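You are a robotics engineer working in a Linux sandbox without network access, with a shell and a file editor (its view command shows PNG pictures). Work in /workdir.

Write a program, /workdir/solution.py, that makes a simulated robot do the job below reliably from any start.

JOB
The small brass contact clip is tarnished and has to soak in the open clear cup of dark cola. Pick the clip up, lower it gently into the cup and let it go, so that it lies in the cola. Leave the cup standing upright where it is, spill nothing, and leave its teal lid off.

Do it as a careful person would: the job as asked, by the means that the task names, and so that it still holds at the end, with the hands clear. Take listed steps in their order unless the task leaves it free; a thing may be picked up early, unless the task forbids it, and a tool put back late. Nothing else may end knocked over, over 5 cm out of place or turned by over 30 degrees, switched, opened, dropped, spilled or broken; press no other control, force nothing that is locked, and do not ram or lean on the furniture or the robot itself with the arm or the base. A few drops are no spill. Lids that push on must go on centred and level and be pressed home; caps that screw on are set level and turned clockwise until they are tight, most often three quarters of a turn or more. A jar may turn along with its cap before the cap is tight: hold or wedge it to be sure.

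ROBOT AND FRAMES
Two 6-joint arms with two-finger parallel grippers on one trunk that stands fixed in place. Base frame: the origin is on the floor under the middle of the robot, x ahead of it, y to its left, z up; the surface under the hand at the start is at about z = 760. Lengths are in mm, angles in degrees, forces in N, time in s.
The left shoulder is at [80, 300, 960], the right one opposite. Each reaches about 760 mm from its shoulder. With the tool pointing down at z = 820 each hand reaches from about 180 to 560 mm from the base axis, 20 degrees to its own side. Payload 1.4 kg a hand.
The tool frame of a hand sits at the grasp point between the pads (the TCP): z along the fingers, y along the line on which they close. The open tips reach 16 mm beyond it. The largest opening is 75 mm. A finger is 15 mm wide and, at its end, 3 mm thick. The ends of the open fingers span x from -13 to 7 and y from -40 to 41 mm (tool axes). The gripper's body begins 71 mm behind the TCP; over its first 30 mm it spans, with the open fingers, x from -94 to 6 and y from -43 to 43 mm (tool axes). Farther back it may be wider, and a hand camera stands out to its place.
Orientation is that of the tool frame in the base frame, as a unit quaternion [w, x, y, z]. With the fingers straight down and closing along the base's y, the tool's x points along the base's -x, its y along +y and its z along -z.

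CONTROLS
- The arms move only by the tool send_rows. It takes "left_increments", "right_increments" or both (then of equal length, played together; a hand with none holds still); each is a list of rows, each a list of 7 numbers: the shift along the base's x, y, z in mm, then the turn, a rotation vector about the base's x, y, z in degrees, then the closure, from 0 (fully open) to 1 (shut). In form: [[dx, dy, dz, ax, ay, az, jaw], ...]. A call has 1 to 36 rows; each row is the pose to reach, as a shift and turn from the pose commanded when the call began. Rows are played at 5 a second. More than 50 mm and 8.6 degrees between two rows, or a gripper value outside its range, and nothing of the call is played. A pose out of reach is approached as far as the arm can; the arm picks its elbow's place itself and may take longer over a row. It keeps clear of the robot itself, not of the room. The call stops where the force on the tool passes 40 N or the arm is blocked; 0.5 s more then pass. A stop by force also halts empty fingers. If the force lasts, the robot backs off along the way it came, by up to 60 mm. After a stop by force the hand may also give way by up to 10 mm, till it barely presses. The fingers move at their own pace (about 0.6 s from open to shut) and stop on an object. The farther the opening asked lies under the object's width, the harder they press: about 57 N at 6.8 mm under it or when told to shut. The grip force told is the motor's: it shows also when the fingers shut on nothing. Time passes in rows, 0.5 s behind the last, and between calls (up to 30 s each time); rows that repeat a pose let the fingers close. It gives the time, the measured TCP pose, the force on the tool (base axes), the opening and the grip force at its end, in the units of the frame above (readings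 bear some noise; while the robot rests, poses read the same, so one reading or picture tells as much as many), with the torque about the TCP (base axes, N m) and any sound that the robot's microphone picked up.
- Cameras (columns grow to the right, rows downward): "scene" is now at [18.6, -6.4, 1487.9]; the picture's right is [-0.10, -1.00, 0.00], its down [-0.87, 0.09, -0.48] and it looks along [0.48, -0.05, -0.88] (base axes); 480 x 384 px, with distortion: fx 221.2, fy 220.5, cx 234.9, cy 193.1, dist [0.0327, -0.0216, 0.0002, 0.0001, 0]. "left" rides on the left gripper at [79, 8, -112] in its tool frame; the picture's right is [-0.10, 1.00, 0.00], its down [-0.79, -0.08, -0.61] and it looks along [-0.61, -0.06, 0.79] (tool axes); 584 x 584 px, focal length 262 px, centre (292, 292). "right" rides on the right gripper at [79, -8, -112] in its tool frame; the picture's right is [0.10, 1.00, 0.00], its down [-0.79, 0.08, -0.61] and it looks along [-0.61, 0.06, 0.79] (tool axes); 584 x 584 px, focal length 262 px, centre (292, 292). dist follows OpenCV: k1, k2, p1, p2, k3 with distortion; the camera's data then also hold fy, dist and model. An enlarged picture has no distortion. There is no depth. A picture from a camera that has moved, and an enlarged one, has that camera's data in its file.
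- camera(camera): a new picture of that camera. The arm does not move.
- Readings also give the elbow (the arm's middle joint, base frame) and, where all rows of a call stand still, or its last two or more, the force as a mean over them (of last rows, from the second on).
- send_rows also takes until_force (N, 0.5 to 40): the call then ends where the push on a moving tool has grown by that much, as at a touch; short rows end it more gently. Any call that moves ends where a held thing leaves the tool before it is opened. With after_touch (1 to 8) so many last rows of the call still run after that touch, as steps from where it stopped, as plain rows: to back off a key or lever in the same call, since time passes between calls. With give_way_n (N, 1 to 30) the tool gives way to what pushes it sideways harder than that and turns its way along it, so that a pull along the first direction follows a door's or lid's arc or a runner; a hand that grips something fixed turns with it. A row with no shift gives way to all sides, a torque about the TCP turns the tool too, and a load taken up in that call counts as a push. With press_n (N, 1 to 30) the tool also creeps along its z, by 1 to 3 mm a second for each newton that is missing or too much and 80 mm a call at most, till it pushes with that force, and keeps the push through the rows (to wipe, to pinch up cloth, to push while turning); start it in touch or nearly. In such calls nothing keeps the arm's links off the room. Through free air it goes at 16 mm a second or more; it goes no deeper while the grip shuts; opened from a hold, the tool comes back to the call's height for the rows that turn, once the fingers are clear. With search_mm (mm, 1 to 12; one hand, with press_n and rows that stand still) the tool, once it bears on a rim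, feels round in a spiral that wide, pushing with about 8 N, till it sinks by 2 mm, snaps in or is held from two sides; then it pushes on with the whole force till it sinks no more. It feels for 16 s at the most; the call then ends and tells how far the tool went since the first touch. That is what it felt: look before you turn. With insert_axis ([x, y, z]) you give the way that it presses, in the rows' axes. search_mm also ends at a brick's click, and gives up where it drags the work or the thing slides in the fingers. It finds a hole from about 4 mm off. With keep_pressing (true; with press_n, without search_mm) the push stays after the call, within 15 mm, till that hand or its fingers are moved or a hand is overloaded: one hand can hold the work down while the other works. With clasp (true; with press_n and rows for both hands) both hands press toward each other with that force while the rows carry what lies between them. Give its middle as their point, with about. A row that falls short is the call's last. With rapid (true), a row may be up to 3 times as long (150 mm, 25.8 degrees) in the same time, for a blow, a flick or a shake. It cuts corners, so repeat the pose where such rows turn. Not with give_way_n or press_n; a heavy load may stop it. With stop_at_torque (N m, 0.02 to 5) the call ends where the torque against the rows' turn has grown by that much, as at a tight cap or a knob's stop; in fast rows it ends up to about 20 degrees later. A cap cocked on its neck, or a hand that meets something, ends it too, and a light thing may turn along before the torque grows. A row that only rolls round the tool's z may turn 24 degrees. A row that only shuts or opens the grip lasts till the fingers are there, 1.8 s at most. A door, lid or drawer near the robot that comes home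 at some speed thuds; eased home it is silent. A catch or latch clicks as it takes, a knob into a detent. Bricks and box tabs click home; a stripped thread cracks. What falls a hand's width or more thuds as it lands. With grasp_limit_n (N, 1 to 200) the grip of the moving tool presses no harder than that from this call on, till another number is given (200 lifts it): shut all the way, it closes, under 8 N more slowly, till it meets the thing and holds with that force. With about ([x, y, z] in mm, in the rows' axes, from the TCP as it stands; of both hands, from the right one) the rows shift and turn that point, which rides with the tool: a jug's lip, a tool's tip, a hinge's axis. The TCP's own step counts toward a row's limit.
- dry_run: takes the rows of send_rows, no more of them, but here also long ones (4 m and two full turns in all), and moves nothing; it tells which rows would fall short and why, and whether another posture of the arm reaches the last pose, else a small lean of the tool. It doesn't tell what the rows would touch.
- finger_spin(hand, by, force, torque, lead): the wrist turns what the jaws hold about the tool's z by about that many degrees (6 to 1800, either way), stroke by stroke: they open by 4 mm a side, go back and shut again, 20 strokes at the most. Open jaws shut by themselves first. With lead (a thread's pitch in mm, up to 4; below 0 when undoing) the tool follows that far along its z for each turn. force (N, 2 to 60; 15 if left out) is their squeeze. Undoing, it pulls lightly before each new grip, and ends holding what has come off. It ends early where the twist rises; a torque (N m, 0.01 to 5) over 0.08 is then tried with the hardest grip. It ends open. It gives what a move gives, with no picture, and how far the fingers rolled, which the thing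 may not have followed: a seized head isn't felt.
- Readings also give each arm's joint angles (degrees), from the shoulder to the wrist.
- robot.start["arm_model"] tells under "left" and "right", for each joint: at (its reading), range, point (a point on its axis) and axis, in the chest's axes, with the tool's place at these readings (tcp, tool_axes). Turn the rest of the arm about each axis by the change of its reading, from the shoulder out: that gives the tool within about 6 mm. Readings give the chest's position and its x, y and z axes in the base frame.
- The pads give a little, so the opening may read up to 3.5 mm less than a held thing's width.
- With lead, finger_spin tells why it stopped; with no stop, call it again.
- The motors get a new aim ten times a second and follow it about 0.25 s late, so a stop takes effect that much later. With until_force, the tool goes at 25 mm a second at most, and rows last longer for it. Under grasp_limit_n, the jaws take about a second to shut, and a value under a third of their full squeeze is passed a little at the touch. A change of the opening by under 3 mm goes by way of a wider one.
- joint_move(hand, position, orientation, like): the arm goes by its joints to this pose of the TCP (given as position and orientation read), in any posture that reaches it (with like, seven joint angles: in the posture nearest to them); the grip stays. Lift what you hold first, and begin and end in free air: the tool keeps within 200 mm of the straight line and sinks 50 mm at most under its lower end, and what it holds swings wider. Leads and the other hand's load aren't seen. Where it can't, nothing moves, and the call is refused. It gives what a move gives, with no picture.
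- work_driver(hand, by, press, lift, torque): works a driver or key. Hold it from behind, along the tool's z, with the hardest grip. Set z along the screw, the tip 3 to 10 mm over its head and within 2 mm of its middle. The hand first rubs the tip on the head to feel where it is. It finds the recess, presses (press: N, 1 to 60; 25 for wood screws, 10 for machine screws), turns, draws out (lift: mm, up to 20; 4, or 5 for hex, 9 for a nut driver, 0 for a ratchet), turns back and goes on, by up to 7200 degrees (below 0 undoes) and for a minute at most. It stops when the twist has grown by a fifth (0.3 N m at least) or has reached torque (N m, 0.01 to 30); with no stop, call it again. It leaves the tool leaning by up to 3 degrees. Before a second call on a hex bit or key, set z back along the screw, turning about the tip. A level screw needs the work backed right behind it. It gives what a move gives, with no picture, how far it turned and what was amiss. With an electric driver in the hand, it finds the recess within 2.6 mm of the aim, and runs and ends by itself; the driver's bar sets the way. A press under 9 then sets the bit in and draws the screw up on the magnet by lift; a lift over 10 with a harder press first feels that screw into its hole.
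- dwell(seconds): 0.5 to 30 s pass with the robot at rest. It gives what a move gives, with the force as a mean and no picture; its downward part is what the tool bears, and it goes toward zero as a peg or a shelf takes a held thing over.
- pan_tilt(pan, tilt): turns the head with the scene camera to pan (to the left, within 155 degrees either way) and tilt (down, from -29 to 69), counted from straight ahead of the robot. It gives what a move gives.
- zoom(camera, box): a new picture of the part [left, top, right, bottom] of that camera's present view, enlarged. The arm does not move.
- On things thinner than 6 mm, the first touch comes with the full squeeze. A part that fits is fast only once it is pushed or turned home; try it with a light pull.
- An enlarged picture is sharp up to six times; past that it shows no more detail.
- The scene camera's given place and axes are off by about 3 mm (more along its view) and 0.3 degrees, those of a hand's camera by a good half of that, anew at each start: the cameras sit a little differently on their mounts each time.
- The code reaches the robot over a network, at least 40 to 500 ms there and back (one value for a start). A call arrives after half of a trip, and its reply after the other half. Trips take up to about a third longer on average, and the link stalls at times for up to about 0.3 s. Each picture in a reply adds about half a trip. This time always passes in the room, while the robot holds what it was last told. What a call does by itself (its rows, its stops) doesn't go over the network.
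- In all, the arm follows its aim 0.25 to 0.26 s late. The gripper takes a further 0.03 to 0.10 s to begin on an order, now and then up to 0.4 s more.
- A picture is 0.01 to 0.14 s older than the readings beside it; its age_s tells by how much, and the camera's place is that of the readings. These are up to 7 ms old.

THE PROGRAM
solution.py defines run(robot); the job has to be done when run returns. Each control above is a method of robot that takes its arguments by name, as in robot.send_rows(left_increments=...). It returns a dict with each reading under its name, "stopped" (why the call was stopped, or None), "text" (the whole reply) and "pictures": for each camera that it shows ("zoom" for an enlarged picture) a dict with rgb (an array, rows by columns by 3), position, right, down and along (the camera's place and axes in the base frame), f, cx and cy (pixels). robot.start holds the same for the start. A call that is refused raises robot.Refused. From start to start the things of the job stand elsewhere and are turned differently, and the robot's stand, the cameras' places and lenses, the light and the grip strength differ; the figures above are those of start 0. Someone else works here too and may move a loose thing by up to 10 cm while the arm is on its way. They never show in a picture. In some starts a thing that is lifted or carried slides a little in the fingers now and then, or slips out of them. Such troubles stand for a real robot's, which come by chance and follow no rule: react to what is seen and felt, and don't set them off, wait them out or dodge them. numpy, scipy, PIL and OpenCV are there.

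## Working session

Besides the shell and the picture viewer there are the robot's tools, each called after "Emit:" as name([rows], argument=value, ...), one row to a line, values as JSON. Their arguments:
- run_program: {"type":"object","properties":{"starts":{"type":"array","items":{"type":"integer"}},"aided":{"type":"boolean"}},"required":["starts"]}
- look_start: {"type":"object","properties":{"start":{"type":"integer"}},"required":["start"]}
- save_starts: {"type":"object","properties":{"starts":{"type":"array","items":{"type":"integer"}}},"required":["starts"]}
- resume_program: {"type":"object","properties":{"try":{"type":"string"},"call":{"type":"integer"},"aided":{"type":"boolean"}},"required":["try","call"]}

Start 0 reads:
time: 0.0
left_position: [397.4, 297.1, 885.3]
left_orientation: [0.001, 0.005, 1.0, -0.003]
left_wrist_force: [0.2, 0.7, 0.2]
left_torque: [0.02, 0.0, 0.03]
left_width: 75.0
left_grasp_force: 0.1
left_joint angles: [0.3, 26.7, 0.0, 93.2, 59.9, 89.6, -0.3]
left_elbow: [196.7, 299.7, 1197.3]
right_position: [397.1, -302.5, 884.4]
right_orientation: [0.001, 0.0, 1.0, -0.003]
right_wrist_force: [0.4, -0.6, 0.8]
right_torque: [-0.01, -0.02, 0.0]
right_width: 75.0
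right_grasp_force: 0.1
right_joint angles: [-0.2, 26.7, 0.0, 93.3, 59.8, 90.4, -0.2]
right_elbow: [196.5, -301.5, 1197.1]
chest position: [0.1, -0.1, 960.0]
chest axes: [[1.0, 0.0, 0.0], [0.0, 1.0, 0.0], [0.0, 0.0, 1.0]]
head pan, tilt: [-5.6, 61.5]
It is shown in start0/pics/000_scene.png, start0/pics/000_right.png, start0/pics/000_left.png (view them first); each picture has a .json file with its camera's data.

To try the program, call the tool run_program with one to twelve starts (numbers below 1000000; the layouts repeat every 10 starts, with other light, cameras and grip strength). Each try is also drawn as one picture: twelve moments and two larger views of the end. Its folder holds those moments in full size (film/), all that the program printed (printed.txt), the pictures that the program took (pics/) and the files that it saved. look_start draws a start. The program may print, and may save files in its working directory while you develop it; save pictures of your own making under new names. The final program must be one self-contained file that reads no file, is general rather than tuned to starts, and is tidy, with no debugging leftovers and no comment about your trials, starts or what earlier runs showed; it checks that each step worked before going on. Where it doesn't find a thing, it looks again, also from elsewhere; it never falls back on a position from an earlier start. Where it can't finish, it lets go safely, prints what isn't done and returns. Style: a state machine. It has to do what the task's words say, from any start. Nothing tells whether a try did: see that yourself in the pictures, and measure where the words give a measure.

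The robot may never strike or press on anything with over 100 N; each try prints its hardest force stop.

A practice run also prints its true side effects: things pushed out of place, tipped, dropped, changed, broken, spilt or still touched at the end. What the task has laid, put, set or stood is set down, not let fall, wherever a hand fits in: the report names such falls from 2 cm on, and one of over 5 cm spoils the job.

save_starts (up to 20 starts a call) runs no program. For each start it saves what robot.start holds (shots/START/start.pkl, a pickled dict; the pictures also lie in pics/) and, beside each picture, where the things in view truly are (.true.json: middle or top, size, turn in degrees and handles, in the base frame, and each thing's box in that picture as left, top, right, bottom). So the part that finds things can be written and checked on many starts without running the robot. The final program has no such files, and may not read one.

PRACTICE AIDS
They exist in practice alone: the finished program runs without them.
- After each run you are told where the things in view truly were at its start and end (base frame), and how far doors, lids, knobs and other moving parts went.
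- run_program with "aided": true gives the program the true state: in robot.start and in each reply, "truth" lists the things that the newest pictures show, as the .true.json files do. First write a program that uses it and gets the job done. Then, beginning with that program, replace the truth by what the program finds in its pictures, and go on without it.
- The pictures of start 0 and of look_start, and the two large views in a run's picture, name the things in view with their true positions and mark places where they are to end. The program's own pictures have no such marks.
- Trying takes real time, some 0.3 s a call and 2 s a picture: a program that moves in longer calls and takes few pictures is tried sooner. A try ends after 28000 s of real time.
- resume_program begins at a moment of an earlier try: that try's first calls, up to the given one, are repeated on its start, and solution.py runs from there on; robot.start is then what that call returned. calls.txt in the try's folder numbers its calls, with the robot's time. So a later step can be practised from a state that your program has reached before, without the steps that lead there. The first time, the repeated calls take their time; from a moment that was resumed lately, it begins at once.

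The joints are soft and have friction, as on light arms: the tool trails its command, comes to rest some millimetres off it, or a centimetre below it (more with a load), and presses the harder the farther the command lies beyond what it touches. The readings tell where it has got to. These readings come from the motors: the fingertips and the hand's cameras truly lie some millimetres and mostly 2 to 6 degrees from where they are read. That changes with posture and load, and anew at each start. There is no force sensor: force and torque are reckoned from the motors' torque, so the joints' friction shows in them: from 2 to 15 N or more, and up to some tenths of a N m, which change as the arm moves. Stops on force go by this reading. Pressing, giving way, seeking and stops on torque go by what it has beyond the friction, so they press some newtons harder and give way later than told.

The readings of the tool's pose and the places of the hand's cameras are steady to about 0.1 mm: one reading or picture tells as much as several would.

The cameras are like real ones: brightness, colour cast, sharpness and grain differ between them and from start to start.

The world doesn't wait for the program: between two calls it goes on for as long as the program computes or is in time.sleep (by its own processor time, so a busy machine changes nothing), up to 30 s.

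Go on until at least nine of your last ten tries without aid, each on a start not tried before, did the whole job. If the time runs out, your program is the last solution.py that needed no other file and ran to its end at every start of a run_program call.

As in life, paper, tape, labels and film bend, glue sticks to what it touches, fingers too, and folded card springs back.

```bash
cd /workdir; ls -laR . | head -50; cat start0/pics/*.json
```

```text
.:
total 16
drwxr-xr-x  4 agent agent 4096 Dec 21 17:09 .
drwxr-xr-x 22 root  root  4096 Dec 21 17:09 ..
drwxr-xr-x  2 agent agent 4096 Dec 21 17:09 pics
drwxr-xr-x  3 agent agent 4096 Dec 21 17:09 start0

./pics:
total 8
drwxr-xr-x 2 agent agent 4096 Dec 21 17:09 .
drwxr-xr-x 4 agent agent 4096 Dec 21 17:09 ..

./start0:
total 12
drwxr-xr-x 3 agent agent 4096 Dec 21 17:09 .
drwxr-xr-x 4 agent agent 4096 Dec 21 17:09 ..
drwxr-xr-x 2 agent agent 4096 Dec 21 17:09 pics

./start0/pics:
total 1452
drwxr-xr-x 2 agent agent   4096 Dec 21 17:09 .
drwxr-xr-x 3 agent agent   4096 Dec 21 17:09 ..
-rw-r--r-- 1 agent agent    197 Jan  1  1970 000_left.json
-rw-r--r-- 1 agent agent 590977 Jan  1  1970 000_left.png
-rw-r--r-- 1 agent agent    196 Jan  1  1970 000_right.json
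-rw-r--r-- 1 agent agent 524813 Jan  1  1970 000_right.png
-rw-r--r-- 1 agent agent    272 Jan  1  1970 000_scene.json
-rw-r--r-- 1 agent agent 342534 Jan  1  1970 000_scene.png
{"position": [318.2, 306.6, 996.8], "right": [0.1087, 0.9941, -0.0073], "down": [0.7854, -0.0815, 0.6135], "along": [0.6093, -0.0724, -0.7896], "f": 261.6, "cx": 292.0, "cy": 292.0, "age_s": 0.035}{"position": [318.5, -310.0, 997.9], "right": [-0.0974, 0.9952, -0.0068], "down": [0.787, 0.0811, 0.6117], "along": [0.6093, 0.0542, -0.7911], "f": 261.6, "cx": 292.0, "cy": 292.0, "age_s": 0.026}{"position": [18.6, -6.4, 1487.9], "right": [-0.0983, -0.9952, 0.0], "down": [-0.8743, 0.0864, -0.4777], "along": [0.4754, -0.047, -0.8785], "f": 221.2, "cx": 234.9, "cy": 193.1, "fy": 220.5, "dist": [0.0327, -0.0216, 0.0002, 0.0001, 0], "model": "radial", "age_s": 0.035}
```

View /workdir/start0/pics/000_scene.png

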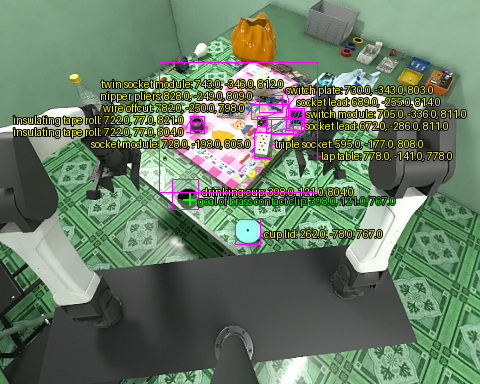

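View /workdir/start0/pics/000_right.png

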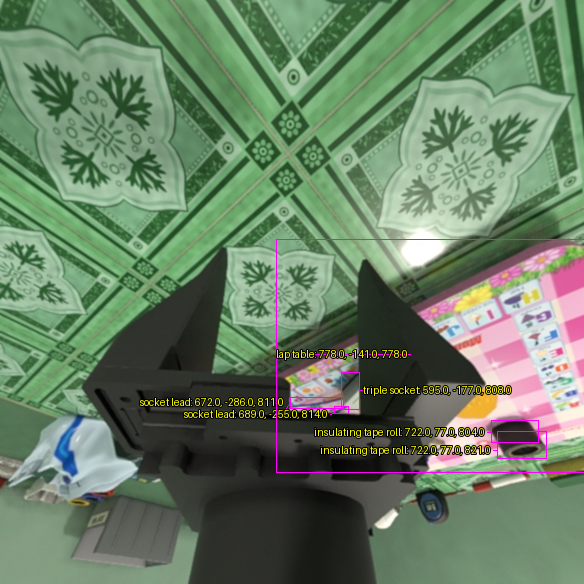

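View /workdir/start0/pics/000_left.png

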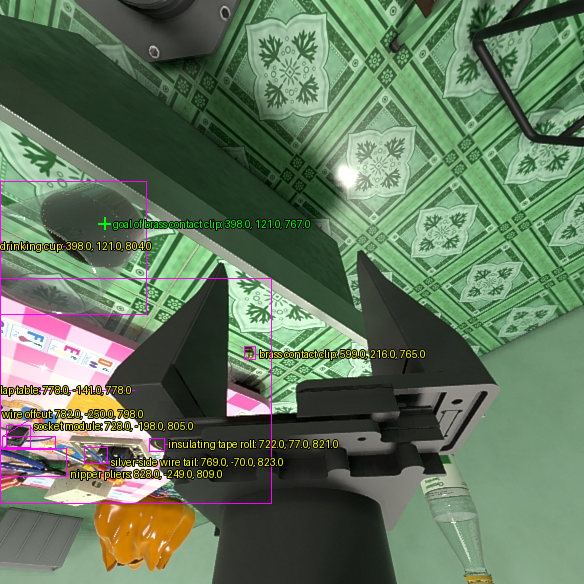

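Emit:
save_starts(starts=[0,1,2,3,4,5,6,7,8,9,10,11,12,13,14,15,16,17,18,19])

```text
shots/0: start.pkl, pics/000_scene.true.json, pics/000_right.true.json, pics/000_left.true.json
shots/1: start.pkl, pics/000_scene.true.json, pics/000_right.true.json, pics/000_left.true.json
shots/2: start.pkl, pics/000_scene.true.json, pics/000_right.true.json, pics/000_left.true.json
shots/3: start.pkl, pics/000_scene.true.json, pics/000_right.true.json, pics/000_left.true.json
shots/4: start.pkl, pics/000_scene.true.json, pics/000_right.true.json, pics/000_left.true.json
shots/5: start.pkl, pics/000_scene.true.json, pics/000_right.true.json, pics/000_left.true.json
shots/6: start.pkl, pics/000_scene.true.json, pics/000_right.true.json, pics/000_left.true.json
shots/7: start.pkl, pics/000_scene.true.json, pics/000_right.true.json, pics/000_left.true.json
shots/8: start.pkl, pics/000_scene.true.json, pics/000_right.true.json, pics/000_left.true.json
shots/9: start.pkl, pics/000_scene.true.json, pics/000_right.true.json, pics/000_left.true.json
shots/10: start.pkl, pics/000_scene.true.json, pics/000_right.true.json, pics/000_left.true.json
shots/11: start.pkl, pics/000_scene.true.json, pics/000_right.true.json, pics/000_left.true.json
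shots/12: start.pkl, pics/000_scene.true.json, pics/000_right.true.json, pics/000_left.true.json
shots/13: start.pkl, pics/000_scene.true.json, pics/000_right.true.json, pics/000_left.true.json
shots/14: start.pkl, pics/000_scene.true.json, pics/000_right.true.json, pics/000_left.true.json
shots/15: start.pkl, pics/000_scene.true.json, pics/000_right.true.json, pics/000_left.true.json
shots/16: start.pkl, pics/000_scene.true.json, pics/000_right.true.json, pics/000_left.true.json
shots/17: start.pkl, pics/000_scene.true.json, pics/000_right.true.json, pics/000_left.true.json
shots/18: start.pkl, pics/000_scene.true.json, pics/000_right.true.json, pics/000_left.true.json
shots/19: start.pkl, pics/000_scene.true.json, pics/000_right.true.json, pics/000_left.true.json
```

Emit:
look_start(start=1)

```text
time: 0.0
left_position: [397.1, 300.3, 884.7]
left_orientation: [0.0, 0.0, 1.0, -0.004]
left_wrist_force: [-0.6, 0.3, 0.1]
left_torque: [-0.01, -0.02, 0.03]
left_width: 74.6
left_grasp_force: 0.0
left_joint angles: [-0.2, 26.8, 0.0, 93.2, 60.0, 89.5, -0.3]
left_elbow: [197.6, 301.3, 1194.4]
right_position: [397.5, -301.1, 884.4]
right_orientation: [0.001, -0.003, 1.0, -0.004]
right_wrist_force: [0.3, -0.1, -0.7]
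right_torque: [0.02, -0.03, 0.01]
right_width: 74.8
right_grasp_force: 0.0
right_joint angles: [0.0, 26.8, 0.0, 93.3, 59.8, 90.4, -0.3]
right_elbow: [199.2, -300.6, 1196.8]
chest position: [-0.0, -0.2, 960.0]
chest axes: [[1.0, 0.0, 0.0], [0.0, 1.0, 0.0], [0.0, 0.0, 1.0]]
head pan, tilt: [-1.8, 63.5]
pictures: runs/002_start1/pics/000_scene.png, runs/002_start1/pics/000_right.png, runs/002_start1/pics/000_left.png
```

```bash
cd /workdir; cat shots/0/pics/*.true.json; echo; python3 -c "
import pickle
d=pickle.load(open('shots/0/start.pkl','rb'))
for k,v in d.items():
    if k=='pictures':
        for c,p in v.items(): print(c,{a:(b if a!='rgb' else b.shape) for a,b in p.items()})
    else: print(k,v)
"; nproc; free -g; python3 -V; pip list 2>/dev/null
```

```text
{"time_s": 0.0, "things": [{"name": "brass contact clip", "centre": [599.0, 216.0, 765.0], "size": [12.0, 14.0, 10.0], "yaw": 88.0, "tilt": 0, "foot_top_z": [760.0, 769.0], "box": [244, 346, 255, 359]}, {"name": "drinking cup", "centre": [398.0, 121.0, 804.0], "size": [82.0, 80.0, 88.0], "yaw": -64.0, "tilt": 0, "foot_top_z": [760.0, 848.0], "box": [0, 181, 146, 314]}, {"name": "triple socket", "centre": [595.0, -177.0, 808.0], "size": [110.0, 50.0, 24.0], "yaw": -17.0, "tilt": 0, "foot_top_z": [796.0, 820.0]}, {"name": "socket lead", "centre": [672.0, -286.0, 811.0], "corners": [[640.0, -209.0, 805.0], [640.0, -209.0, 805.0], [704.0, -355.0, 816.0], [704.0, -355.0, 816.0]], "top_z": 825.0}, {"name": "cup lid", "centre": [262.0, -78.0, 767.0], "size": [92.0, 89.0, 14.0], "yaw": -45.0, "tilt": 0, "foot_top_z": [760.0, 773.0]}, {"name": "socket lead", "centre": [689.0, -255.0, 814.0], "corners": [[646.0, -192.0, 805.0], [646.0, -192.0, 805.0], [713.0, -323.0, 816.0], [713.0, -324.0, 822.0]], "top_z": 825.0}, {"name":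 "switch module", "centre": [705.0, -336.0, 811.0], "size": [19.0, 46.0, 13.0], "yaw": -14.0, "tilt": 0, "foot_top_z": [804.0, 817.0]}, {"name": "switch plate", "centre": [730.0, -343.0, 803.0], "size": [120.0, 74.0, 14.0], "yaw": -14.0, "tilt": 0, "foot_top_z": [796.0, 810.0]}, {"name": "socket module", "centre": [728.0, -198.0, 805.0], "size": [45.0, 22.0, 19.0], "yaw": -40.0, "tilt": 0, "foot_top_z": [796.0, 815.0], "box": [6, 425, 30, 447]}, {"name": "twin socket module", "centre": [743.0, -346.0, 812.0], "size": [45.0, 48.0, 15.0], "yaw": -14.0, "tilt": 0, "foot_top_z": [804.0, 819.0]}, {"name": "insulating tape roll", "centre": [722.0, 77.0, 821.0], "size": [57.0, 57.0, 17.0], "yaw": -5.0, "tilt": 0, "foot_top_z": [813.0, 830.0], "box": [149, 438, 164, 451]}, {"name": "wire offcut", "centre": [782.0, -250.0, 798.0], "corners": [[750.0, -154.0, 798.0], [750.0, -154.0, 798.0], [836.0, -336.0, 798.0], [836.0, -336.0, 798.0]], "top_z": 798.0, "box": [2, 436, 55, 449]}, {"name": "insulating tape roll", "centre": [722.0, 77.0, 804.0], "size": [57.0, 57.0, 17.0], "yaw": -45.0, "tilt": 0, "foot_top_z": [796.0, 813.0]}, {"name": "lap table", "centre": [778.0, -141.0, 778.0], "size": [660.0, 440.0, 36.0], "yaw": -45.0, "tilt": 0, "foot_top_z": [760.0, 796.0], "box": [0, 278, 271, 503]}, {"name": "nipper pliers", "centre": [828.0, -249.0, 809.0], "size": [45.0, 127.0, 8.0], "yaw": -33.0, "tilt": 6, "foot_top_z": [798.0, 819.0], "box": [0, 448, 66, 476]}, {"name": "silver-side wire tail", "centre": [769.0, -70.0, 823.0], "corners": [[771.0, -61.0, 831.0], [754.0, -80.0, 820.0], [753.0, -88.0, 816.0], [785.0, -67.0, 815.0]], "top_z": 831.0, "box": [84, 447, 107, 463]}]}{"time_s": 0.0, "things": [{"name": "brass contact clip", "centre": [599.0, 216.0, 765.0], "size": [12.0, 14.0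, 10.0], "yaw": 88.0, "tilt": 0, "foot_top_z": [760.0, 769.0]}, {"name": "drinking cup", "centre": [398.0, 121.0, 804.0], "size": [82.0, 80.0, 88.0], "yaw": -64.0, "tilt": 0, "foot_top_z": [760.0, 848.0]}, {"name": "triple socket", "centre": [595.0, -177.0, 808.0], "size": [110.0, 50.0, 24.0], "yaw": -17.0, "tilt": 0, "foot_top_z": [796.0, 820.0], "box": [341, 372, 359, 409]}, {"name": "socket lead", "centre": [672.0, -286.0, 811.0], "corners": [[640.0, -209.0, 805.0], [640.0, -209.0, 805.0], [704.0, -355.0, 816.0], [704.0, -355.0, 816.0]], "top_z": 825.0, "box": [290, 397, 343, 408]}, {"name": "cup lid", "centre": [262.0, -78.0, 767.0], "size": [92.0, 89.0, 14.0], "yaw": -45.0, "tilt": 0, "foot_top_z": [760.0, 773.0]}, {"name": "socket lead", "centre": [689.0, -255.0, 814.0], "corners": [[646.0, -192.0, 805.0], [646.0, -192.0, 805.0], [713.0, -323.0, 816.0], [713.0, -324.0, 822.0]], "top_z": 825.0, "box": [334, 406, 348, 413]}, {"name": "switch module", "centre": [705.0, -336.0, 811.0], "size": [19.0, 46.0, 13.0], "yaw": -14.0, "tilt": 0, "foot_top_z": [804.0, 817.0]}, {"name": "switch plate", "centre": [730.0, -343.0, 803.0], "size": [120.0, 74.0, 14.0], "yaw": -14.0, "tilt": 0, "foot_top_z": [796.0, 810.0]}, {"name": "socket module", "centre": [728.0, -198.0, 805.0], "size": [45.0, 22.0, 19.0], "yaw": -40.0, "tilt": 0, "foot_top_z": [796.0, 815.0]}, {"name": "twin socket module", "centre": [743.0, -346.0, 812.0], "size": [45.0, 48.0, 15.0], "yaw": -14.0, "tilt": 0, "foot_top_z": [804.0, 819.0]}, {"name": "insulating tape roll", "centre": [722.0, 77.0, 821.0], "size": [57.0, 57.0, 17.0], "yaw": -5.0, "tilt": 0, "foot_top_z": [813.0, 830.0], "box": [497, 431, 546, 458]}, {"name": "wire offcut", "centre": [782.0, -250.0, 798.0], "corners": [[750.0, -154.0, 798.0], [750.0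, -154.0, 798.0], [836.0, -336.0, 798.0], [836.0, -336.0, 798.0]], "top_z": 798.0}, {"name": "insulating tape roll", "centre": [722.0, 77.0, 804.0], "size": [57.0, 57.0, 17.0], "yaw": -45.0, "tilt": 0, "foot_top_z": [796.0, 813.0], "box": [491, 420, 538, 442]}, {"name": "lap table", "centre": [778.0, -141.0, 778.0], "size": [660.0, 440.0, 36.0], "yaw": -45.0, "tilt": 0, "foot_top_z": [760.0, 796.0], "box": [276, 239, 584, 472]}, {"name": "nipper pliers", "centre": [828.0, -249.0, 809.0], "size": [45.0, 127.0, 8.0], "yaw": -33.0, "tilt": 6, "foot_top_z": [798.0, 819.0]}, {"name": "silver-side wire tail", "centre": [769.0, -70.0, 823.0], "corners": [[771.0, -61.0, 831.0], [754.0, -80.0, 820.0], [753.0, -88.0, 816.0], [785.0, -67.0, 815.0]], "top_z": 831.0}]}{"time_s": 0.0, "things": [{"name": "brass contact clip", "centre": [599.0, 216.0, 765.0], "size": [12.0, 14.0, 10.0], "yaw": 88.0, "tilt": 0, "foot_top_z": [760.0, 769.0]}, {"name": "drinking cup", "centre": [398.0, 121.0, 804.0], "size": [82.0, 80.0, 88.0], "yaw": -64.0, "tilt": 0, "foot_top_z": [760.0, 848.0], "box": [172, 179, 198, 209]}, {"name": "triple socket", "centre": [595.0, -177.0, 808.0], "size": [110.0, 50.0, 24.0], "yaw": -17.0, "tilt": 0, "foot_top_z": [796.0, 820.0], "box": [254, 132, 271, 158]}, {"name": "socket lead", "centre": [672.0, -286.0, 811.0], "corners": [[640.0, -209.0, 805.0], [640.0, -209.0, 805.0], [704.0, -355.0, 816.0], [704.0, -355.0, 816.0]], "top_z": 825.0, "box": [271, 119, 301, 134]}, {"name": "cup lid", "centre": [262.0, -78.0, 767.0], "size": [92.0, 89.0, 14.0], "yaw": -45.0, "tilt": 0, "foot_top_z": [760.0, 773.0], "box": [235, 219, 260, 244]}, {"name": "socket lead", "centre": [689.0, -255.0, 814.0], "corners": [[646.0, -192.0, 805.0], [646.0, -192.0, 805.0], [713.0, -323.0, 816.0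], [713.0, -324.0, 822.0]], "top_z": 825.0, "box": [266, 117, 293, 133]}, {"name": "switch module", "centre": [705.0, -336.0, 811.0], "size": [19.0, 46.0, 13.0], "yaw": -14.0, "tilt": 0, "foot_top_z": [804.0, 817.0], "box": [290, 118, 302, 125]}, {"name": "switch plate", "centre": [730.0, -343.0, 803.0], "size": [120.0, 74.0, 14.0], "yaw": -14.0, "tilt": 0, "foot_top_z": [796.0, 810.0], "box": [286, 108, 304, 130]}, {"name": "socket module", "centre": [728.0, -198.0, 805.0], "size": [45.0, 22.0, 19.0], "yaw": -40.0, "tilt": 0, "foot_top_z": [796.0, 815.0], "box": [257, 116, 267, 126]}, {"name": "twin socket module", "centre": [743.0, -346.0, 812.0], "size": [45.0, 48.0, 15.0], "yaw": -14.0, "tilt": 0, "foot_top_z": [804.0, 819.0], "box": [290, 110, 302, 119]}, {"name": "insulating tape roll", "centre": [722.0, 77.0, 821.0], "size": [57.0, 57.0, 17.0], "yaw": -5.0, "tilt": 0, "foot_top_z": [813.0, 830.0], "box": [190, 116, 204, 130]}, {"name": "wire offcut", "centre": [782.0, -250.0, 798.0], "corners": [[750.0, -154.0, 798.0], [750.0, -154.0, 798.0], [836.0, -336.0, 798.0], [836.0, -336.0, 798.0]], "top_z": 798.0, "box": [251, 104, 288, 119]}, {"name": "insulating tape roll", "centre": [722.0, 77.0, 804.0], "size": [57.0, 57.0, 17.0], "yaw": -45.0, "tilt": 0, "foot_top_z": [796.0, 813.0], "box": [190, 122, 204, 133]}, {"name": "lap table", "centre": [778.0, -141.0, 778.0], "size": [660.0, 440.0, 36.0], "yaw": -45.0, "tilt": 0, "foot_top_z": [760.0, 796.0], "box": [159, 62, 317, 192]}, {"name": "nipper pliers", "centre": [828.0, -249.0, 809.0], "size": [45.0, 127.0, 8.0], "yaw": -33.0, "tilt": 6, "foot_top_z": [798.0, 819.0], "box": [259, 95, 282, 112]}, {"name": "silver-side wire tail", "centre": [769.0, -70.0, 823.0], "corners": [[771.0, -61.0, 831.0], [754.0, -80.0, 820.0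], [753.0, -88.0, 816.0], [785.0, -67.0, 815.0]], "top_z": 831.0}]}
stopped None
text time: 0.0
left_position: [397.4, 297.1, 885.3]
left_orientation: [0.001, 0.005, 1.0, -0.003]
left_wrist_force: [0.2, 0.7, 0.2]
left_torque: [0.02, 0.0, 0.03]
left_width: 75.0
left_grasp_force: 0.1
left_joint angles: [0.3, 26.7, 0.0, 93.2, 59.9, 89.6, -0.3]
left_elbow: [196.7, 299.7, 1197.3]
right_position: [397.1, -302.5, 884.4]
right_orientation: [0.001, 0.0, 1.0, -0.003]
right_wrist_force: [0.4, -0.6, 0.8]
right_torque: [-0.01, -0.02, 0.0]
right_width: 75.0
right_grasp_force: 0.1
right_joint angles: [-0.2, 26.7, 0.0, 93.3, 59.8, 90.4, -0.2]
right_elbow: [196.5, -301.5, 1197.1]
chest position: [0.1, -0.1, 960.0]
chest axes: [[1.0, 0.0, 0.0], [0.0, 1.0, 0.0], [0.0, 0.0, 1.0]]
head pan, tilt: [-5.6, 61.5]
time 0.0
left_position [397.4, 297.1, 885.3]
left_orientation [0.001, 0.005, 1.0, -0.003]
left_wrist_force [0.2, 0.7, 0.2]
left_torque [0.02, 0.0, 0.03]
left_width 75.0
left_grasp_force 0.1
left_joint angles [0.3, 26.7, 0.0, 93.2, 59.9, 89.6, -0.3]
left_elbow [196.7, 299.7, 1197.3]
right_position [397.1, -302.5, 884.4]
right_orientation [0.001, 0.0, 1.0, -0.003]
right_wrist_force [0.4, -0.6, 0.8]
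right_torque [-0.01, -0.02, 0.0]
right_width 75.0
right_grasp_force 0.1
right_joint angles [-0.2, 26.7, 0.0, 93.3, 59.8, 90.4, -0.2]
right_elbow [196.5, -301.5, 1197.1]
chest position [0.1, -0.1, 960.0]
chest axes [[1.0, 0.0, 0.0], [0.0, 1.0, 0.0], [0.0, 0.0, 1.0]]
head pan, tilt [-5.6, 61.5]
scene {'position': array([  18.6,   -6.4, 1487.9]), 'right': array([-0.0983, -0.9952,  0.    ]), 'down': array([-0.8743,  0.0864, -0.4777]), 'along': array([ 0.4754, -0.047 , -0.8785]), 'f': 221.2, 'cx': 234.9, 'cy': 193.1, 'fy': 220.5, 'dist': array([ 0.0327, -0.0216,  0.0002,  0.0001,  0.    ]), 'model': 'radial', 'age_s': 0.035, 'rgb': (384, 480, 3)}
right {'position': array([ 318.5, -310. ,  997.9]), 'right': array([-0.0974,  0.9952, -0.0068]), 'down': array([0.787 , 0.0811, 0.6117]), 'along': array([ 0.6093,  0.0542, -0.7911]), 'f': 261.6, 'cx': 292.0, 'cy': 292.0, 'age_s': 0.026, 'rgb': (584, 584, 3)}
left {'position': array([318.2, 306.6, 996.8]), 'right': array([ 0.1087,  0.9941, -0.0073]), 'down': array([ 0.7854, -0.0815,  0.6135]), 'along': array([ 0.6093, -0.0724, -0.7896]), 'f': 261.6, 'cx': 292.0, 'cy': 292.0, 'age_s': 0.035, 'rgb': (584, 584, 3)}
arm_model {'left': {'at': [0.32, 26.71, 0.0, 93.22, 59.94, 89.6, -0.31], 'range': [[-148.0, 173.0], [-88.0, 118.0], [0.0, 0.0], [2.0, 175.0], [-88.0, 88.0], [2.0, 178.0], [-118.0, 118.0]], 'point': [[60.0, 300.0, -40.9], [80.0, 299.9, 0.0], [80.0, 299.9, 0.0], [198.6, 299.2, 235.8], [440.9, 297.9, 165.6], [480.6, 297.7, 91.7], [441.2, 297.6, 56.3]], 'axis': [[0.0, 0.0, -1.0], [0.0055, 1.0, 0.0], [0.0, 0.0, 0.0], [0.0055, 1.0, 0.0], [0.0055, 1.0, 0.0], [1.0, -0.0055, 0.0023], [-0.0022, 0.0069, 1.0]], 'slides': [False, False, False, False, False, False, False], 'tcp': [397.4, 297.2, -74.8], 'tool_axes': [[-0.9999, 0.011, -0.0023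], [0.011, 0.9999, -0.0069], [0.0022, -0.0069, -1.0]]}, 'right': {'at': [-0.24, 26.74, 0.0, 93.33, 59.84, 90.36, -0.24], 'range': [[-148.0, 173.0], [-88.0, 118.0], [0.0, 0.0], [2.0, 175.0], [-88.0, 88.0], [2.0, 178.0], [-118.0, 118.0]], 'point': [[60.0, -300.0, -40.9], [80.0, -300.1, 0.0], [80.0, -300.1, 0.0], [198.8, -300.5, 235.8], [440.9, -301.5, 164.9], [480.5, -301.7, 91.0], [441.0, -301.8, 55.6]], 'axis': [[0.0, 0.0, 1.0], [0.0041, 1.0, 0.0], [0.0, 0.0, 0.0], [0.0041, 1.0, 0.0], [0.0041, 1.0, 0.0], [-1.0, 0.0041, -0.0015], [0.0015, -0.0063, -1.0]], 'slides': [False, False, False, False, False, False, False], 'tcp': [397.2, -302.6, -75.4], 'tool_axes': [[-1.0, -0.0001, -0.0015], [-0.0001, 1.0, -0.0063], [0.0015, -0.0063, -1.0]]}}
2
               total        used        free      shared  buff/cache   available
Mem:               3           0           3           0           0           3
Swap:              0           0           0
Python 3.13.15
```

View /workdir/runs/002_start1/pics/000_scene.png

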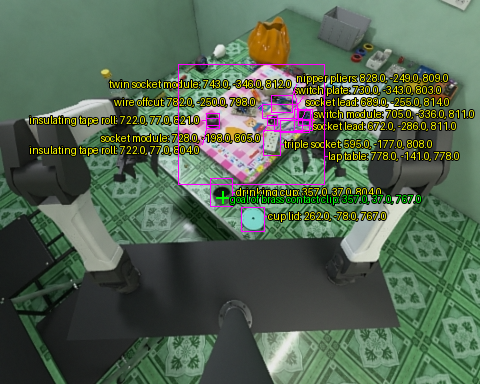

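```bash
cd /workdir; python3 -c "
import json,pickle
for s in range(20):
    print('---',s)
    d=pickle.load(open(f'shots/{s}/start.pkl','rb'))
    p=d['pictures']['scene']
    print(d['head pan, tilt'],d['chest position'],p['position'],p['f'],d['pictures']['left']['f'],d['left_position'])
    T={c:json.load(open(f'shots/{s}/pics/000_{c}.true.json'))['things'] for c in ['scene','left','right']}
    for t in T['scene']:
        if t['name'] in('brass contact clip','drinking cup','cup lid','lap table'):
            print(t['name'],t['centre'],t['size'],t['yaw'],t['tilt'],t['foot_top_z'],[ (c,u.get('box')) for c in T for u in T[c] if u['name']==t['name']])
"; ls shots/0/pics; python3 -c "
import cv2,scipy,numpy,PIL;print(cv2.__version__,scipy.__version__,numpy.__version__,PIL.__version__)
import importlib
for m in ['torch','sklearn','skimage','matplotlib','numba','jax','mujoco']:
    try: importlib.import_module(m); print(m,'ok')
    except Exception as e: print(m,'no')
"; which gcc g++ cc
```

```text
--- 0
[-5.6, 61.5] [0.1, -0.1, 960.0] [  18.6   -6.4 1487.9] 221.2 261.6 [397.4, 297.1, 885.3]
brass contact clip [599.0, 216.0, 765.0] [12.0, 14.0, 10.0] 88.0 0 [760.0, 769.0] [('scene', None), ('left', [244, 346, 255, 359]), ('right', None)]
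drinking cup [398.0, 121.0, 804.0] [82.0, 80.0, 88.0] -64.0 0 [760.0, 848.0] [('scene', [172, 179, 198, 209]), ('left', [0, 181, 146, 314]), ('right', None)]
cup lid [262.0, -78.0, 767.0] [92.0, 89.0, 14.0] -45.0 0 [760.0, 773.0] [('scene', [235, 219, 260, 244]), ('left', None), ('right', None)]
lap table [778.0, -141.0, 778.0] [660.0, 440.0, 36.0] -45.0 0 [760.0, 796.0] [('scene', [159, 62, 317, 192]), ('left', [0, 278, 271, 503]), ('right', [276, 239, 584, 472])]
--- 1
[-1.8, 63.5] [-0.0, -0.2, 960.0] [  16.5   -2.  1485.6] 201.8 261.6 [397.1, 300.3, 884.7]
drinking cup [357.0, 37.0, 804.0] [82.0, 80.0, 88.0] -94.0 0 [760.0, 848.0] [('scene', [210, 178, 232, 206]), ('left', [0, 143, 33, 222]), ('right', None)]
cup lid [262.0, -78.0, 767.0] [92.0, 89.0, 14.0] -45.0 0 [760.0, 773.0] [('scene', [241, 207, 264, 231]), ('left', None), ('right', None)]
lap table [778.0, -141.0, 778.0] [660.0, 440.0, 36.0] -45.0 0 [760.0, 796.0] [('scene', [178, 64, 324, 184]), ('left', [0, 279, 260, 503]), ('right', [259, 244, 584, 472])]
--- 2
[22.9, 53.3] [0.0, 0.1, 960.0] [  22.    28.7 1497.7] 237.0 261.6 [397.0, 297.2, 885.0]
brass contact clip [453.0, 190.0, 765.0] [12.0, 14.0, 10.0] 102.0 0 [760.0, 769.0] [('scene', None), ('left', [184, 251, 203, 270]), ('right', None)]
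drinking cup [386.0, 98.0, 804.0] [82.0, 80.0, 88.0] -164.0 0 [760.0, 848.0] [('scene', [247, 215, 273, 247]), ('left', [0, 160, 110, 303]), ('right', None)]
cup lid [297.0, -42.0, 767.0] [92.0, 89.0, 14.0] -45.0 0 [760.0, 773.0] [('scene', [277, 264, 307, 294]), ('left', None), ('right', None)]
--- 3
[20.4, 53.5] [-0.1, 0.1, 960.0] [  23.    25.7 1497.6] 238.9 261.6 [393.2, 299.2, 892.3]
brass contact clip [488.0, 219.0, 765.0] [12.0, 14.0, 10.0] 109.0 0 [760.0, 769.0] [('scene', None), ('left', [231, 272, 242, 289]), ('right', None)]
drinking cup [421.0, 69.0, 804.0] [82.0, 80.0, 88.0] -156.0 0 [760.0, 848.0] [('scene', [254, 206, 280, 239]), ('left', [0, 209, 113, 331]), ('right', None)]
cup lid [262.0, -78.0, 767.0] [92.0, 89.0, 14.0] -45.0 0 [760.0, 773.0] [('scene', [281, 276, 313, 308]), ('left', None), ('right', [570, 0, 584, 59])]
lap table [778.0, -141.0, 778.0] [660.0, 440.0, 36.0] -45.0 0 [760.0, 796.0] [('scene', [246, 117, 443, 246]), ('left', [0, 269, 274, 483]), ('right', [266, 216, 584, 462])]
--- 4
[26.9, 43.5] [0.1, -0.1, 960.2] [  27.6   37.3 1511.1] 205.5 261.6 [397.6, 299.1, 885.4]
brass contact clip [660.0, 284.0, 765.0] [12.0, 14.0, 10.0] -74.0 0 [760.0, 769.0] [('scene', None), ('left', [304, 373, 315, 382]), ('right', None)]
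drinking cup [450.0, 174.0, 804.0] [82.0, 80.0, 88.0] -2.0 0 [760.0, 848.0] [('scene', [243, 232, 265, 260]), ('left', [92, 238, 216, 351]), ('right', None)]
cup lid [332.0, -7.0, 767.0] [92.0, 89.0, 14.0] -45.0 0 [760.0, 773.0] [('scene', [275, 287, 302, 316]), ('left', None), ('right', None)]
--- 5
[28.0, 50.7] [0.2, -0.1, 959.9] [  22.    36.2 1500.4] 222.7 261.6 [397.8, 301.1, 884.9]
brass contact clip [606.0, 270.0, 765.0] [12.0, 14.0, 10.0] -53.0 0 [760.0, 769.0] [('scene', None), ('left', [277, 347, 291, 358]), ('right', None)]
drinking cup [418.0, 142.0, 804.0] [82.0, 80.0, 88.0] -103.0 0 [760.0, 848.0] [('scene', [249, 216, 273, 246]), ('left', [5, 201, 169, 330]), ('right', None)]
cup lid [262.0, -78.0, 767.0] [92.0, 89.0, 14.0] -45.0 0 [760.0, 773.0] [('scene', [290, 293, 321, 326]), ('left', None), ('right', [574, 44, 584, 106])]
lap table [778.0, -141.0, 778.0] [660.0, 440.0, 36.0] -45.0 0 [760.0, 796.0] [('scene', [266, 148, 465, 265]), ('left', [0, 290, 267, 509]), ('right', [245, 244, 581, 454])]
--- 6
[-6.2, 47.9] [0.1, -0.1, 960.1] [  32.4   -8.4 1504.9] 204.4 261.6 [398.1, 300.6, 885.9]
brass contact clip [601.0, 178.0, 765.0] [12.0, 14.0, 10.0] 18.0 0 [760.0, 769.0] [('scene', None), ('left', [228, 357, 237, 369]), ('right', None)]
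drinking cup [495.0, -4.0, 804.0] [82.0, 80.0, 88.0] -64.0 0 [760.0, 848.0] [('scene', [210, 209, 231, 237]), ('left', [0, 304, 92, 412]), ('right', [512, 292, 584, 407])]
cup lid [403.0, -78.0, 767.0] [92.0, 89.0, 14.0] -45.0 0 [760.0, 773.0] [('scene', [230, 237, 253, 259]), ('left', None), ('right', [484, 186, 584, 281])]
--- 7
[-2.2, 57.4] [0.2, -0.2, 960.1] [  23.5   -2.6 1492.7] 250.0 261.6 [398.4, 299.8, 885.2]
drinking cup [359.0, 62.0, 804.0] [82.0, 80.0, 88.0] 24.0 0 [760.0, 848.0] [('scene', [194, 205, 223, 239]), ('left', [0, 157, 46, 255]), ('right', None)]
cup lid [262.0, -78.0, 767.0] [92.0, 89.0, 14.0] -45.0 0 [760.0, 773.0] [('scene', [243, 243, 273, 273]), ('left', None), ('right', [564, 12, 584, 105])]
lap table [778.0, -141.0, 778.0] [660.0, 440.0, 36.0] -45.0 0 [760.0, 796.0] [('scene', [167, 72, 342, 212]), ('left', [0, 316, 259, 548]), ('right', [265, 242, 584, 470])]
--- 8
[31.9, 60.9] [-0.1, 0.1, 960.1] [   9.7   34.7 1488.5] 211.6 261.6 [396.6, 298.4, 885.0]
drinking cup [542.0, 74.0, 804.0] [82.0, 80.0, 88.0] 58.0 0 [760.0, 848.0] [('scene', [286, 157, 312, 185]), ('left', [44, 312, 158, 414]), ('right', [533, 313, 584, 407])]
cup lid [403.0, -78.0, 767.0] [92.0, 89.0, 14.0] -45.0 0 [760.0, 773.0] [('scene', [305, 212, 331, 237]), ('left', None), ('right', [469, 177, 584, 269])]
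--- 9
[30.6, 50.8] [0.2, 0.0, 960.1] [  19.7   38.8 1501. ] 221.1 261.6 [397.0, 300.4, 885.1]
drinking cup [407.0, 64.0, 804.0] [82.0, 80.0, 88.0] -66.0 0 [760.0, 848.0] [('scene', [274, 224, 301, 256]), ('left', [0, 206, 89, 337]), ('right', None)]
cup lid [262.0, -78.0, 767.0] [92.0, 89.0, 14.0] -45.0 0 [760.0, 773.0] [('scene', [294, 291, 325, 325]), ('left', None), ('right', None)]
lap table [778.0, -141.0, 778.0] [660.0, 440.0, 36.0] -45.0 0 [760.0, 796.0] [('scene', [274, 148, 470, 264]), ('left', [0, 297, 272, 507]), ('right', [287, 235, 584, 495])]
--- 10
[0.6, 50.9] [-0.1, -0.0, 959.8] [3.0100e+01 8.0000e-01 1.5009e+03] 228.2 261.6 [397.8, 300.7, 885.4]
brass contact clip [599.0, 216.0, 765.0] [12.0, 14.0, 10.0] 88.0 0 [760.0, 769.0] [('scene', None), ('left', [241, 349, 252, 361]), ('right', None)]
drinking cup [398.0, 121.0, 804.0] [82.0, 80.0, 88.0] -64.0 0 [760.0, 848.0] [('scene', [186, 221, 212, 254]), ('left', [0, 184, 142, 318]), ('right', None)]
cup lid [262.0, -78.0, 767.0] [92.0, 89.0, 14.0] -45.0 0 [760.0, 773.0] [('scene', [247, 270, 275, 300]), ('left', None), ('right', None)]
lap table [778.0, -141.0, 778.0] [660.0, 440.0, 36.0] -45.0 0 [760.0, 796.0] [('scene', [181, 116, 341, 241]), ('left', [0, 291, 269, 507]), ('right', [263, 241, 584, 473])]
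--- 11
[12.1, 67.3] [-0.0, -0.2, 959.9] [  10.5   12.2 1481.6] 240.0 261.6 [397.7, 297.7, 885.6]
drinking cup [357.0, 37.0, 804.0] [82.0, 80.0, 88.0] -94.0 0 [760.0, 848.0] [('scene', [237, 157, 265, 191]), ('left', [0, 141, 37, 225]), ('right', None)]
cup lid [262.0, -78.0, 767.0] [92.0, 89.0, 14.0] -45.0 0 [760.0, 773.0] [('scene', [265, 201, 295, 229]), ('left', None), ('right', None)]
lap table [778.0, -141.0, 778.0] [660.0, 440.0, 36.0] -45.0 0 [760.0, 796.0] [('scene', [216, 26, 413, 172]), ('left', [0, 278, 264, 503]), ('right', [267, 239, 584, 471])]
--- 12
[10.8, 50.5] [-0.1, 0.0, 959.9] [  29.2   14.3 1501.4] 230.6 261.6 [396.8, 302.3, 885.7]
brass contact clip [453.0, 190.0, 765.0] [12.0, 14.0, 10.0] 102.0 0 [760.0, 769.0] [('scene', None), ('left', [176, 252, 194, 270]), ('right', None)]
drinking cup [386.0, 98.0, 804.0] [82.0, 80.0, 88.0] -164.0 0 [760.0, 848.0] [('scene', [217, 225, 243, 258]), ('left', [0, 160, 101, 303]), ('right', None)]
cup lid [297.0, -42.0, 767.0] [92.0, 89.0, 14.0] -45.0 0 [760.0, 773.0] [('scene', [255, 267, 284, 297]), ('left', None), ('right', None)]
--- 13
[19.3, 52.4] [-0.0, 0.1, 959.9] [  24.5   24.7 1498.9] 250.5 261.6 [392.5, 297.4, 889.5]
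brass contact clip [488.0, 219.0, 765.0] [12.0, 14.0, 10.0] 109.0 0 [760.0, 769.0] [('scene', None), ('left', [229, 274, 244, 290]), ('right', None)]
drinking cup [421.0, 69.0, 804.0] [82.0, 80.0, 88.0] -156.0 0 [760.0, 848.0] [('scene', [251, 211, 278, 246]), ('left', [0, 211, 115, 333]), ('right', None)]
cup lid [262.0, -78.0, 767.0] [92.0, 89.0, 14.0] -45.0 0 [760.0, 773.0] [('scene', [282, 283, 315, 318]), ('left', None), ('right', [580, 3, 584, 46])]
lap table [778.0, -141.0, 778.0] [660.0, 440.0, 36.0] -45.0 0 [760.0, 796.0] [('scene', [241, 117, 444, 251]), ('left', [0, 269, 276, 484]), ('right', [275, 218, 584, 466])]
--- 14
[13.9, 62.0] [0.1, -0.1, 960.0] [  16.4   15.4 1487.3] 236.2 261.6 [397.8, 299.6, 885.3]
brass contact clip [660.0, 284.0, 765.0] [12.0, 14.0, 10.0] -74.0 0 [760.0, 769.0] [('scene', None), ('left', [302, 373, 313, 383]), ('right', None)]
drinking cup [450.0, 174.0, 804.0] [82.0, 80.0, 88.0] -2.0 0 [760.0, 848.0] [('scene', [208, 151, 233, 182]), ('left', [92, 240, 215, 353]), ('right', None)]
cup lid [332.0, -7.0, 767.0] [92.0, 89.0, 14.0] -45.0 0 [760.0, 773.0] [('scene', [252, 201, 279, 227]), ('left', None), ('right', None)]
--- 15
[11.6, 52.1] [-0.1, 0.1, 960.1] [  27.5   15.1 1499.3] 205.6 261.6 [397.6, 300.7, 885.5]
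brass contact clip [606.0, 270.0, 765.0] [12.0, 14.0, 10.0] -53.0 0 [760.0, 769.0] [('scene', None), ('left', [276, 348, 290, 360]), ('right', None)]
drinking cup [418.0, 142.0, 804.0] [82.0, 80.0, 88.0] -103.0 0 [760.0, 848.0] [('scene', [210, 205, 233, 234]), ('left', [1, 200, 168, 330]), ('right', None)]
cup lid [262.0, -78.0, 767.0] [92.0, 89.0, 14.0] -45.0 0 [760.0, 773.0] [('scene', [261, 263, 289, 292]), ('left', None), ('right', [564, 27, 584, 114])]
lap table [778.0, -141.0, 778.0] [660.0, 440.0, 36.0] -45.0 0 [760.0, 796.0] [('scene', [217, 124, 376, 236]), ('left', [0, 288, 265, 507]), ('right', [244, 245, 571, 451])]
--- 16
[19.1, 47.0] [-0.1, -0.0, 960.0] [  29.2   26.  1506.2] 238.0 261.6 [397.9, 300.6, 885.8]
brass contact clip [601.0, 178.0, 765.0] [12.0, 14.0, 10.0] 18.0 0 [760.0, 769.0] [('scene', None), ('left', [228, 357, 235, 369]), ('right', None)]
drinking cup [495.0, -4.0, 804.0] [82.0, 80.0, 88.0] -64.0 0 [760.0, 848.0] [('scene', [277, 222, 304, 255]), ('left', [0, 301, 92, 408]), ('right', [506, 293, 584, 407])]
cup lid [403.0, -78.0, 767.0] [92.0, 89.0, 14.0] -45.0 0 [760.0, 773.0] [('scene', [290, 262, 320, 291]), ('left', None), ('right', [478, 188, 584, 282])]
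--- 17
[15.2, 60.0] [-0.1, -0.0, 959.8] [  18.4   17.4 1489.6] 221.4 261.6 [398.4, 303.3, 885.6]
drinking cup [359.0, 62.0, 804.0] [82.0, 80.0, 88.0] 24.0 0 [760.0, 848.0] [('scene', [236, 190, 260, 220]), ('left', [0, 160, 38, 247]), ('right', None)]
cup lid [262.0, -78.0, 767.0] [92.0, 89.0, 14.0] -45.0 0 [760.0, 773.0] [('scene', [268, 233, 296, 261]), ('left', None), ('right', [572, 21, 584, 94])]
lap table [778.0, -141.0, 778.0] [660.0, 440.0, 36.0] -45.0 0 [760.0, 796.0] [('scene', [227, 83, 403, 207]), ('left', [0, 317, 255, 546]), ('right', [277, 237, 584, 471])]
--- 18
[10.9, 64.3] [0.1, 0.0, 959.9] [  14.4   11.6 1484.7] 213.6 261.6 [397.0, 299.4, 885.5]
drinking cup [542.0, 74.0, 804.0] [82.0, 80.0, 88.0] 58.0 0 [760.0, 848.0] [('scene', [236, 131, 257, 161]), ('left', [38, 308, 154, 410]), ('right', [526, 310, 584, 406])]
cup lid [403.0, -78.0, 767.0] [92.0, 89.0, 14.0] -45.0 0 [760.0, 773.0] [('scene', [268, 178, 292, 200]), ('left', None), ('right', [462, 174, 575, 267])]
--- 19
[34.2, 57.5] [-0.1, 0.0, 959.9] [  11.5   39.  1492.5] 212.1 261.6 [397.0, 300.8, 885.8]
drinking cup [407.0, 64.0, 804.0] [82.0, 80.0, 88.0] -66.0 0 [760.0, 848.0] [('scene', [279, 200, 307, 229]), ('left', [0, 208, 90, 338]), ('right', None)]
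cup lid [262.0, -78.0, 767.0] [92.0, 89.0, 14.0] -45.0 0 [760.0, 773.0] [('scene', [294, 263, 323, 293]), ('left', None), ('right', [579, 24, 584, 73])]
lap table [778.0, -141.0, 778.0] [660.0, 440.0, 36.0] -45.0 0 [760.0, 796.0] [('scene', [284, 129, 481, 240]), ('left', [0, 292, 273, 509]), ('right', [281, 234, 584, 493])]
000_left.json
000_left.png
000_left.true.json
000_right.json
000_right.png
000_right.true.json
000_scene.json
000_scene.png
000_scene.true.json
4.12.0 1.16.1 2.3.5 12.3.0
torch no
sklearn no
skimage no
matplotlib no
numba no
jax no
mujoco okwhich: no gcc in (/usr/local/sbin:/usr/local/bin:/usr/sbin:/usr/bin:/sbin:/bin)
which: no g++ in (/usr/local/sbin:/usr/local/bin:/usr/sbin:/usr/bin:/sbin:/bin)
which: no cc in (/usr/local/sbin:/usr/local/bin:/usr/sbin:/usr/bin:/sbin:/bin)
```

```bash
cd /workdir; mkdir -p dev; cat > dev/mont.py <<'E'
import sys,cv2,numpy as np
def mont(ims,cols,size=None):
    if size: ims=[cv2.resize(i,size,interpolation=cv2.INTER_CUBIC if i.shape[1]<size[0] else cv2.INTER_AREA) for i in ims]
    h=max(i.shape[0] for i in ims);w=max(i.shape[1] for i in ims)
    rows=(len(ims)+cols-1)//cols
    M=np.zeros((rows*h,cols*w,3),np.uint8)
    for k,i in enumerate(ims):
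        M[k//cols*h:k//cols*h+i.shape[0],k%cols*w:k%cols*w+i.shape[1]]=i
    return M
if __name__=='__main__':
    out=sys.argv[1];cols=int(sys.argv[2]);w=int(sys.argv[3])
    ims=[cv2.imread(f) for f in sys.argv[4:]]
    ims=[cv2.resize(i,(w,int(i.shape[0]*w/i.shape[1])),interpolation=cv2.INTER_CUBIC if i.shape[1]<w else cv2.INTER_AREA) for i in ims]
    cv2.imwrite(out,mont(ims,cols))
E
python3 dev/mont.py dev/m1.png 3 584 shots/{1,2,3,4,6,7}/pics/000_left.png
python3 dev/mont.py dev/m2.png 2 960 shots/{0,2,8,9}/pics/000_scene.png
```

```text
(no output)
```

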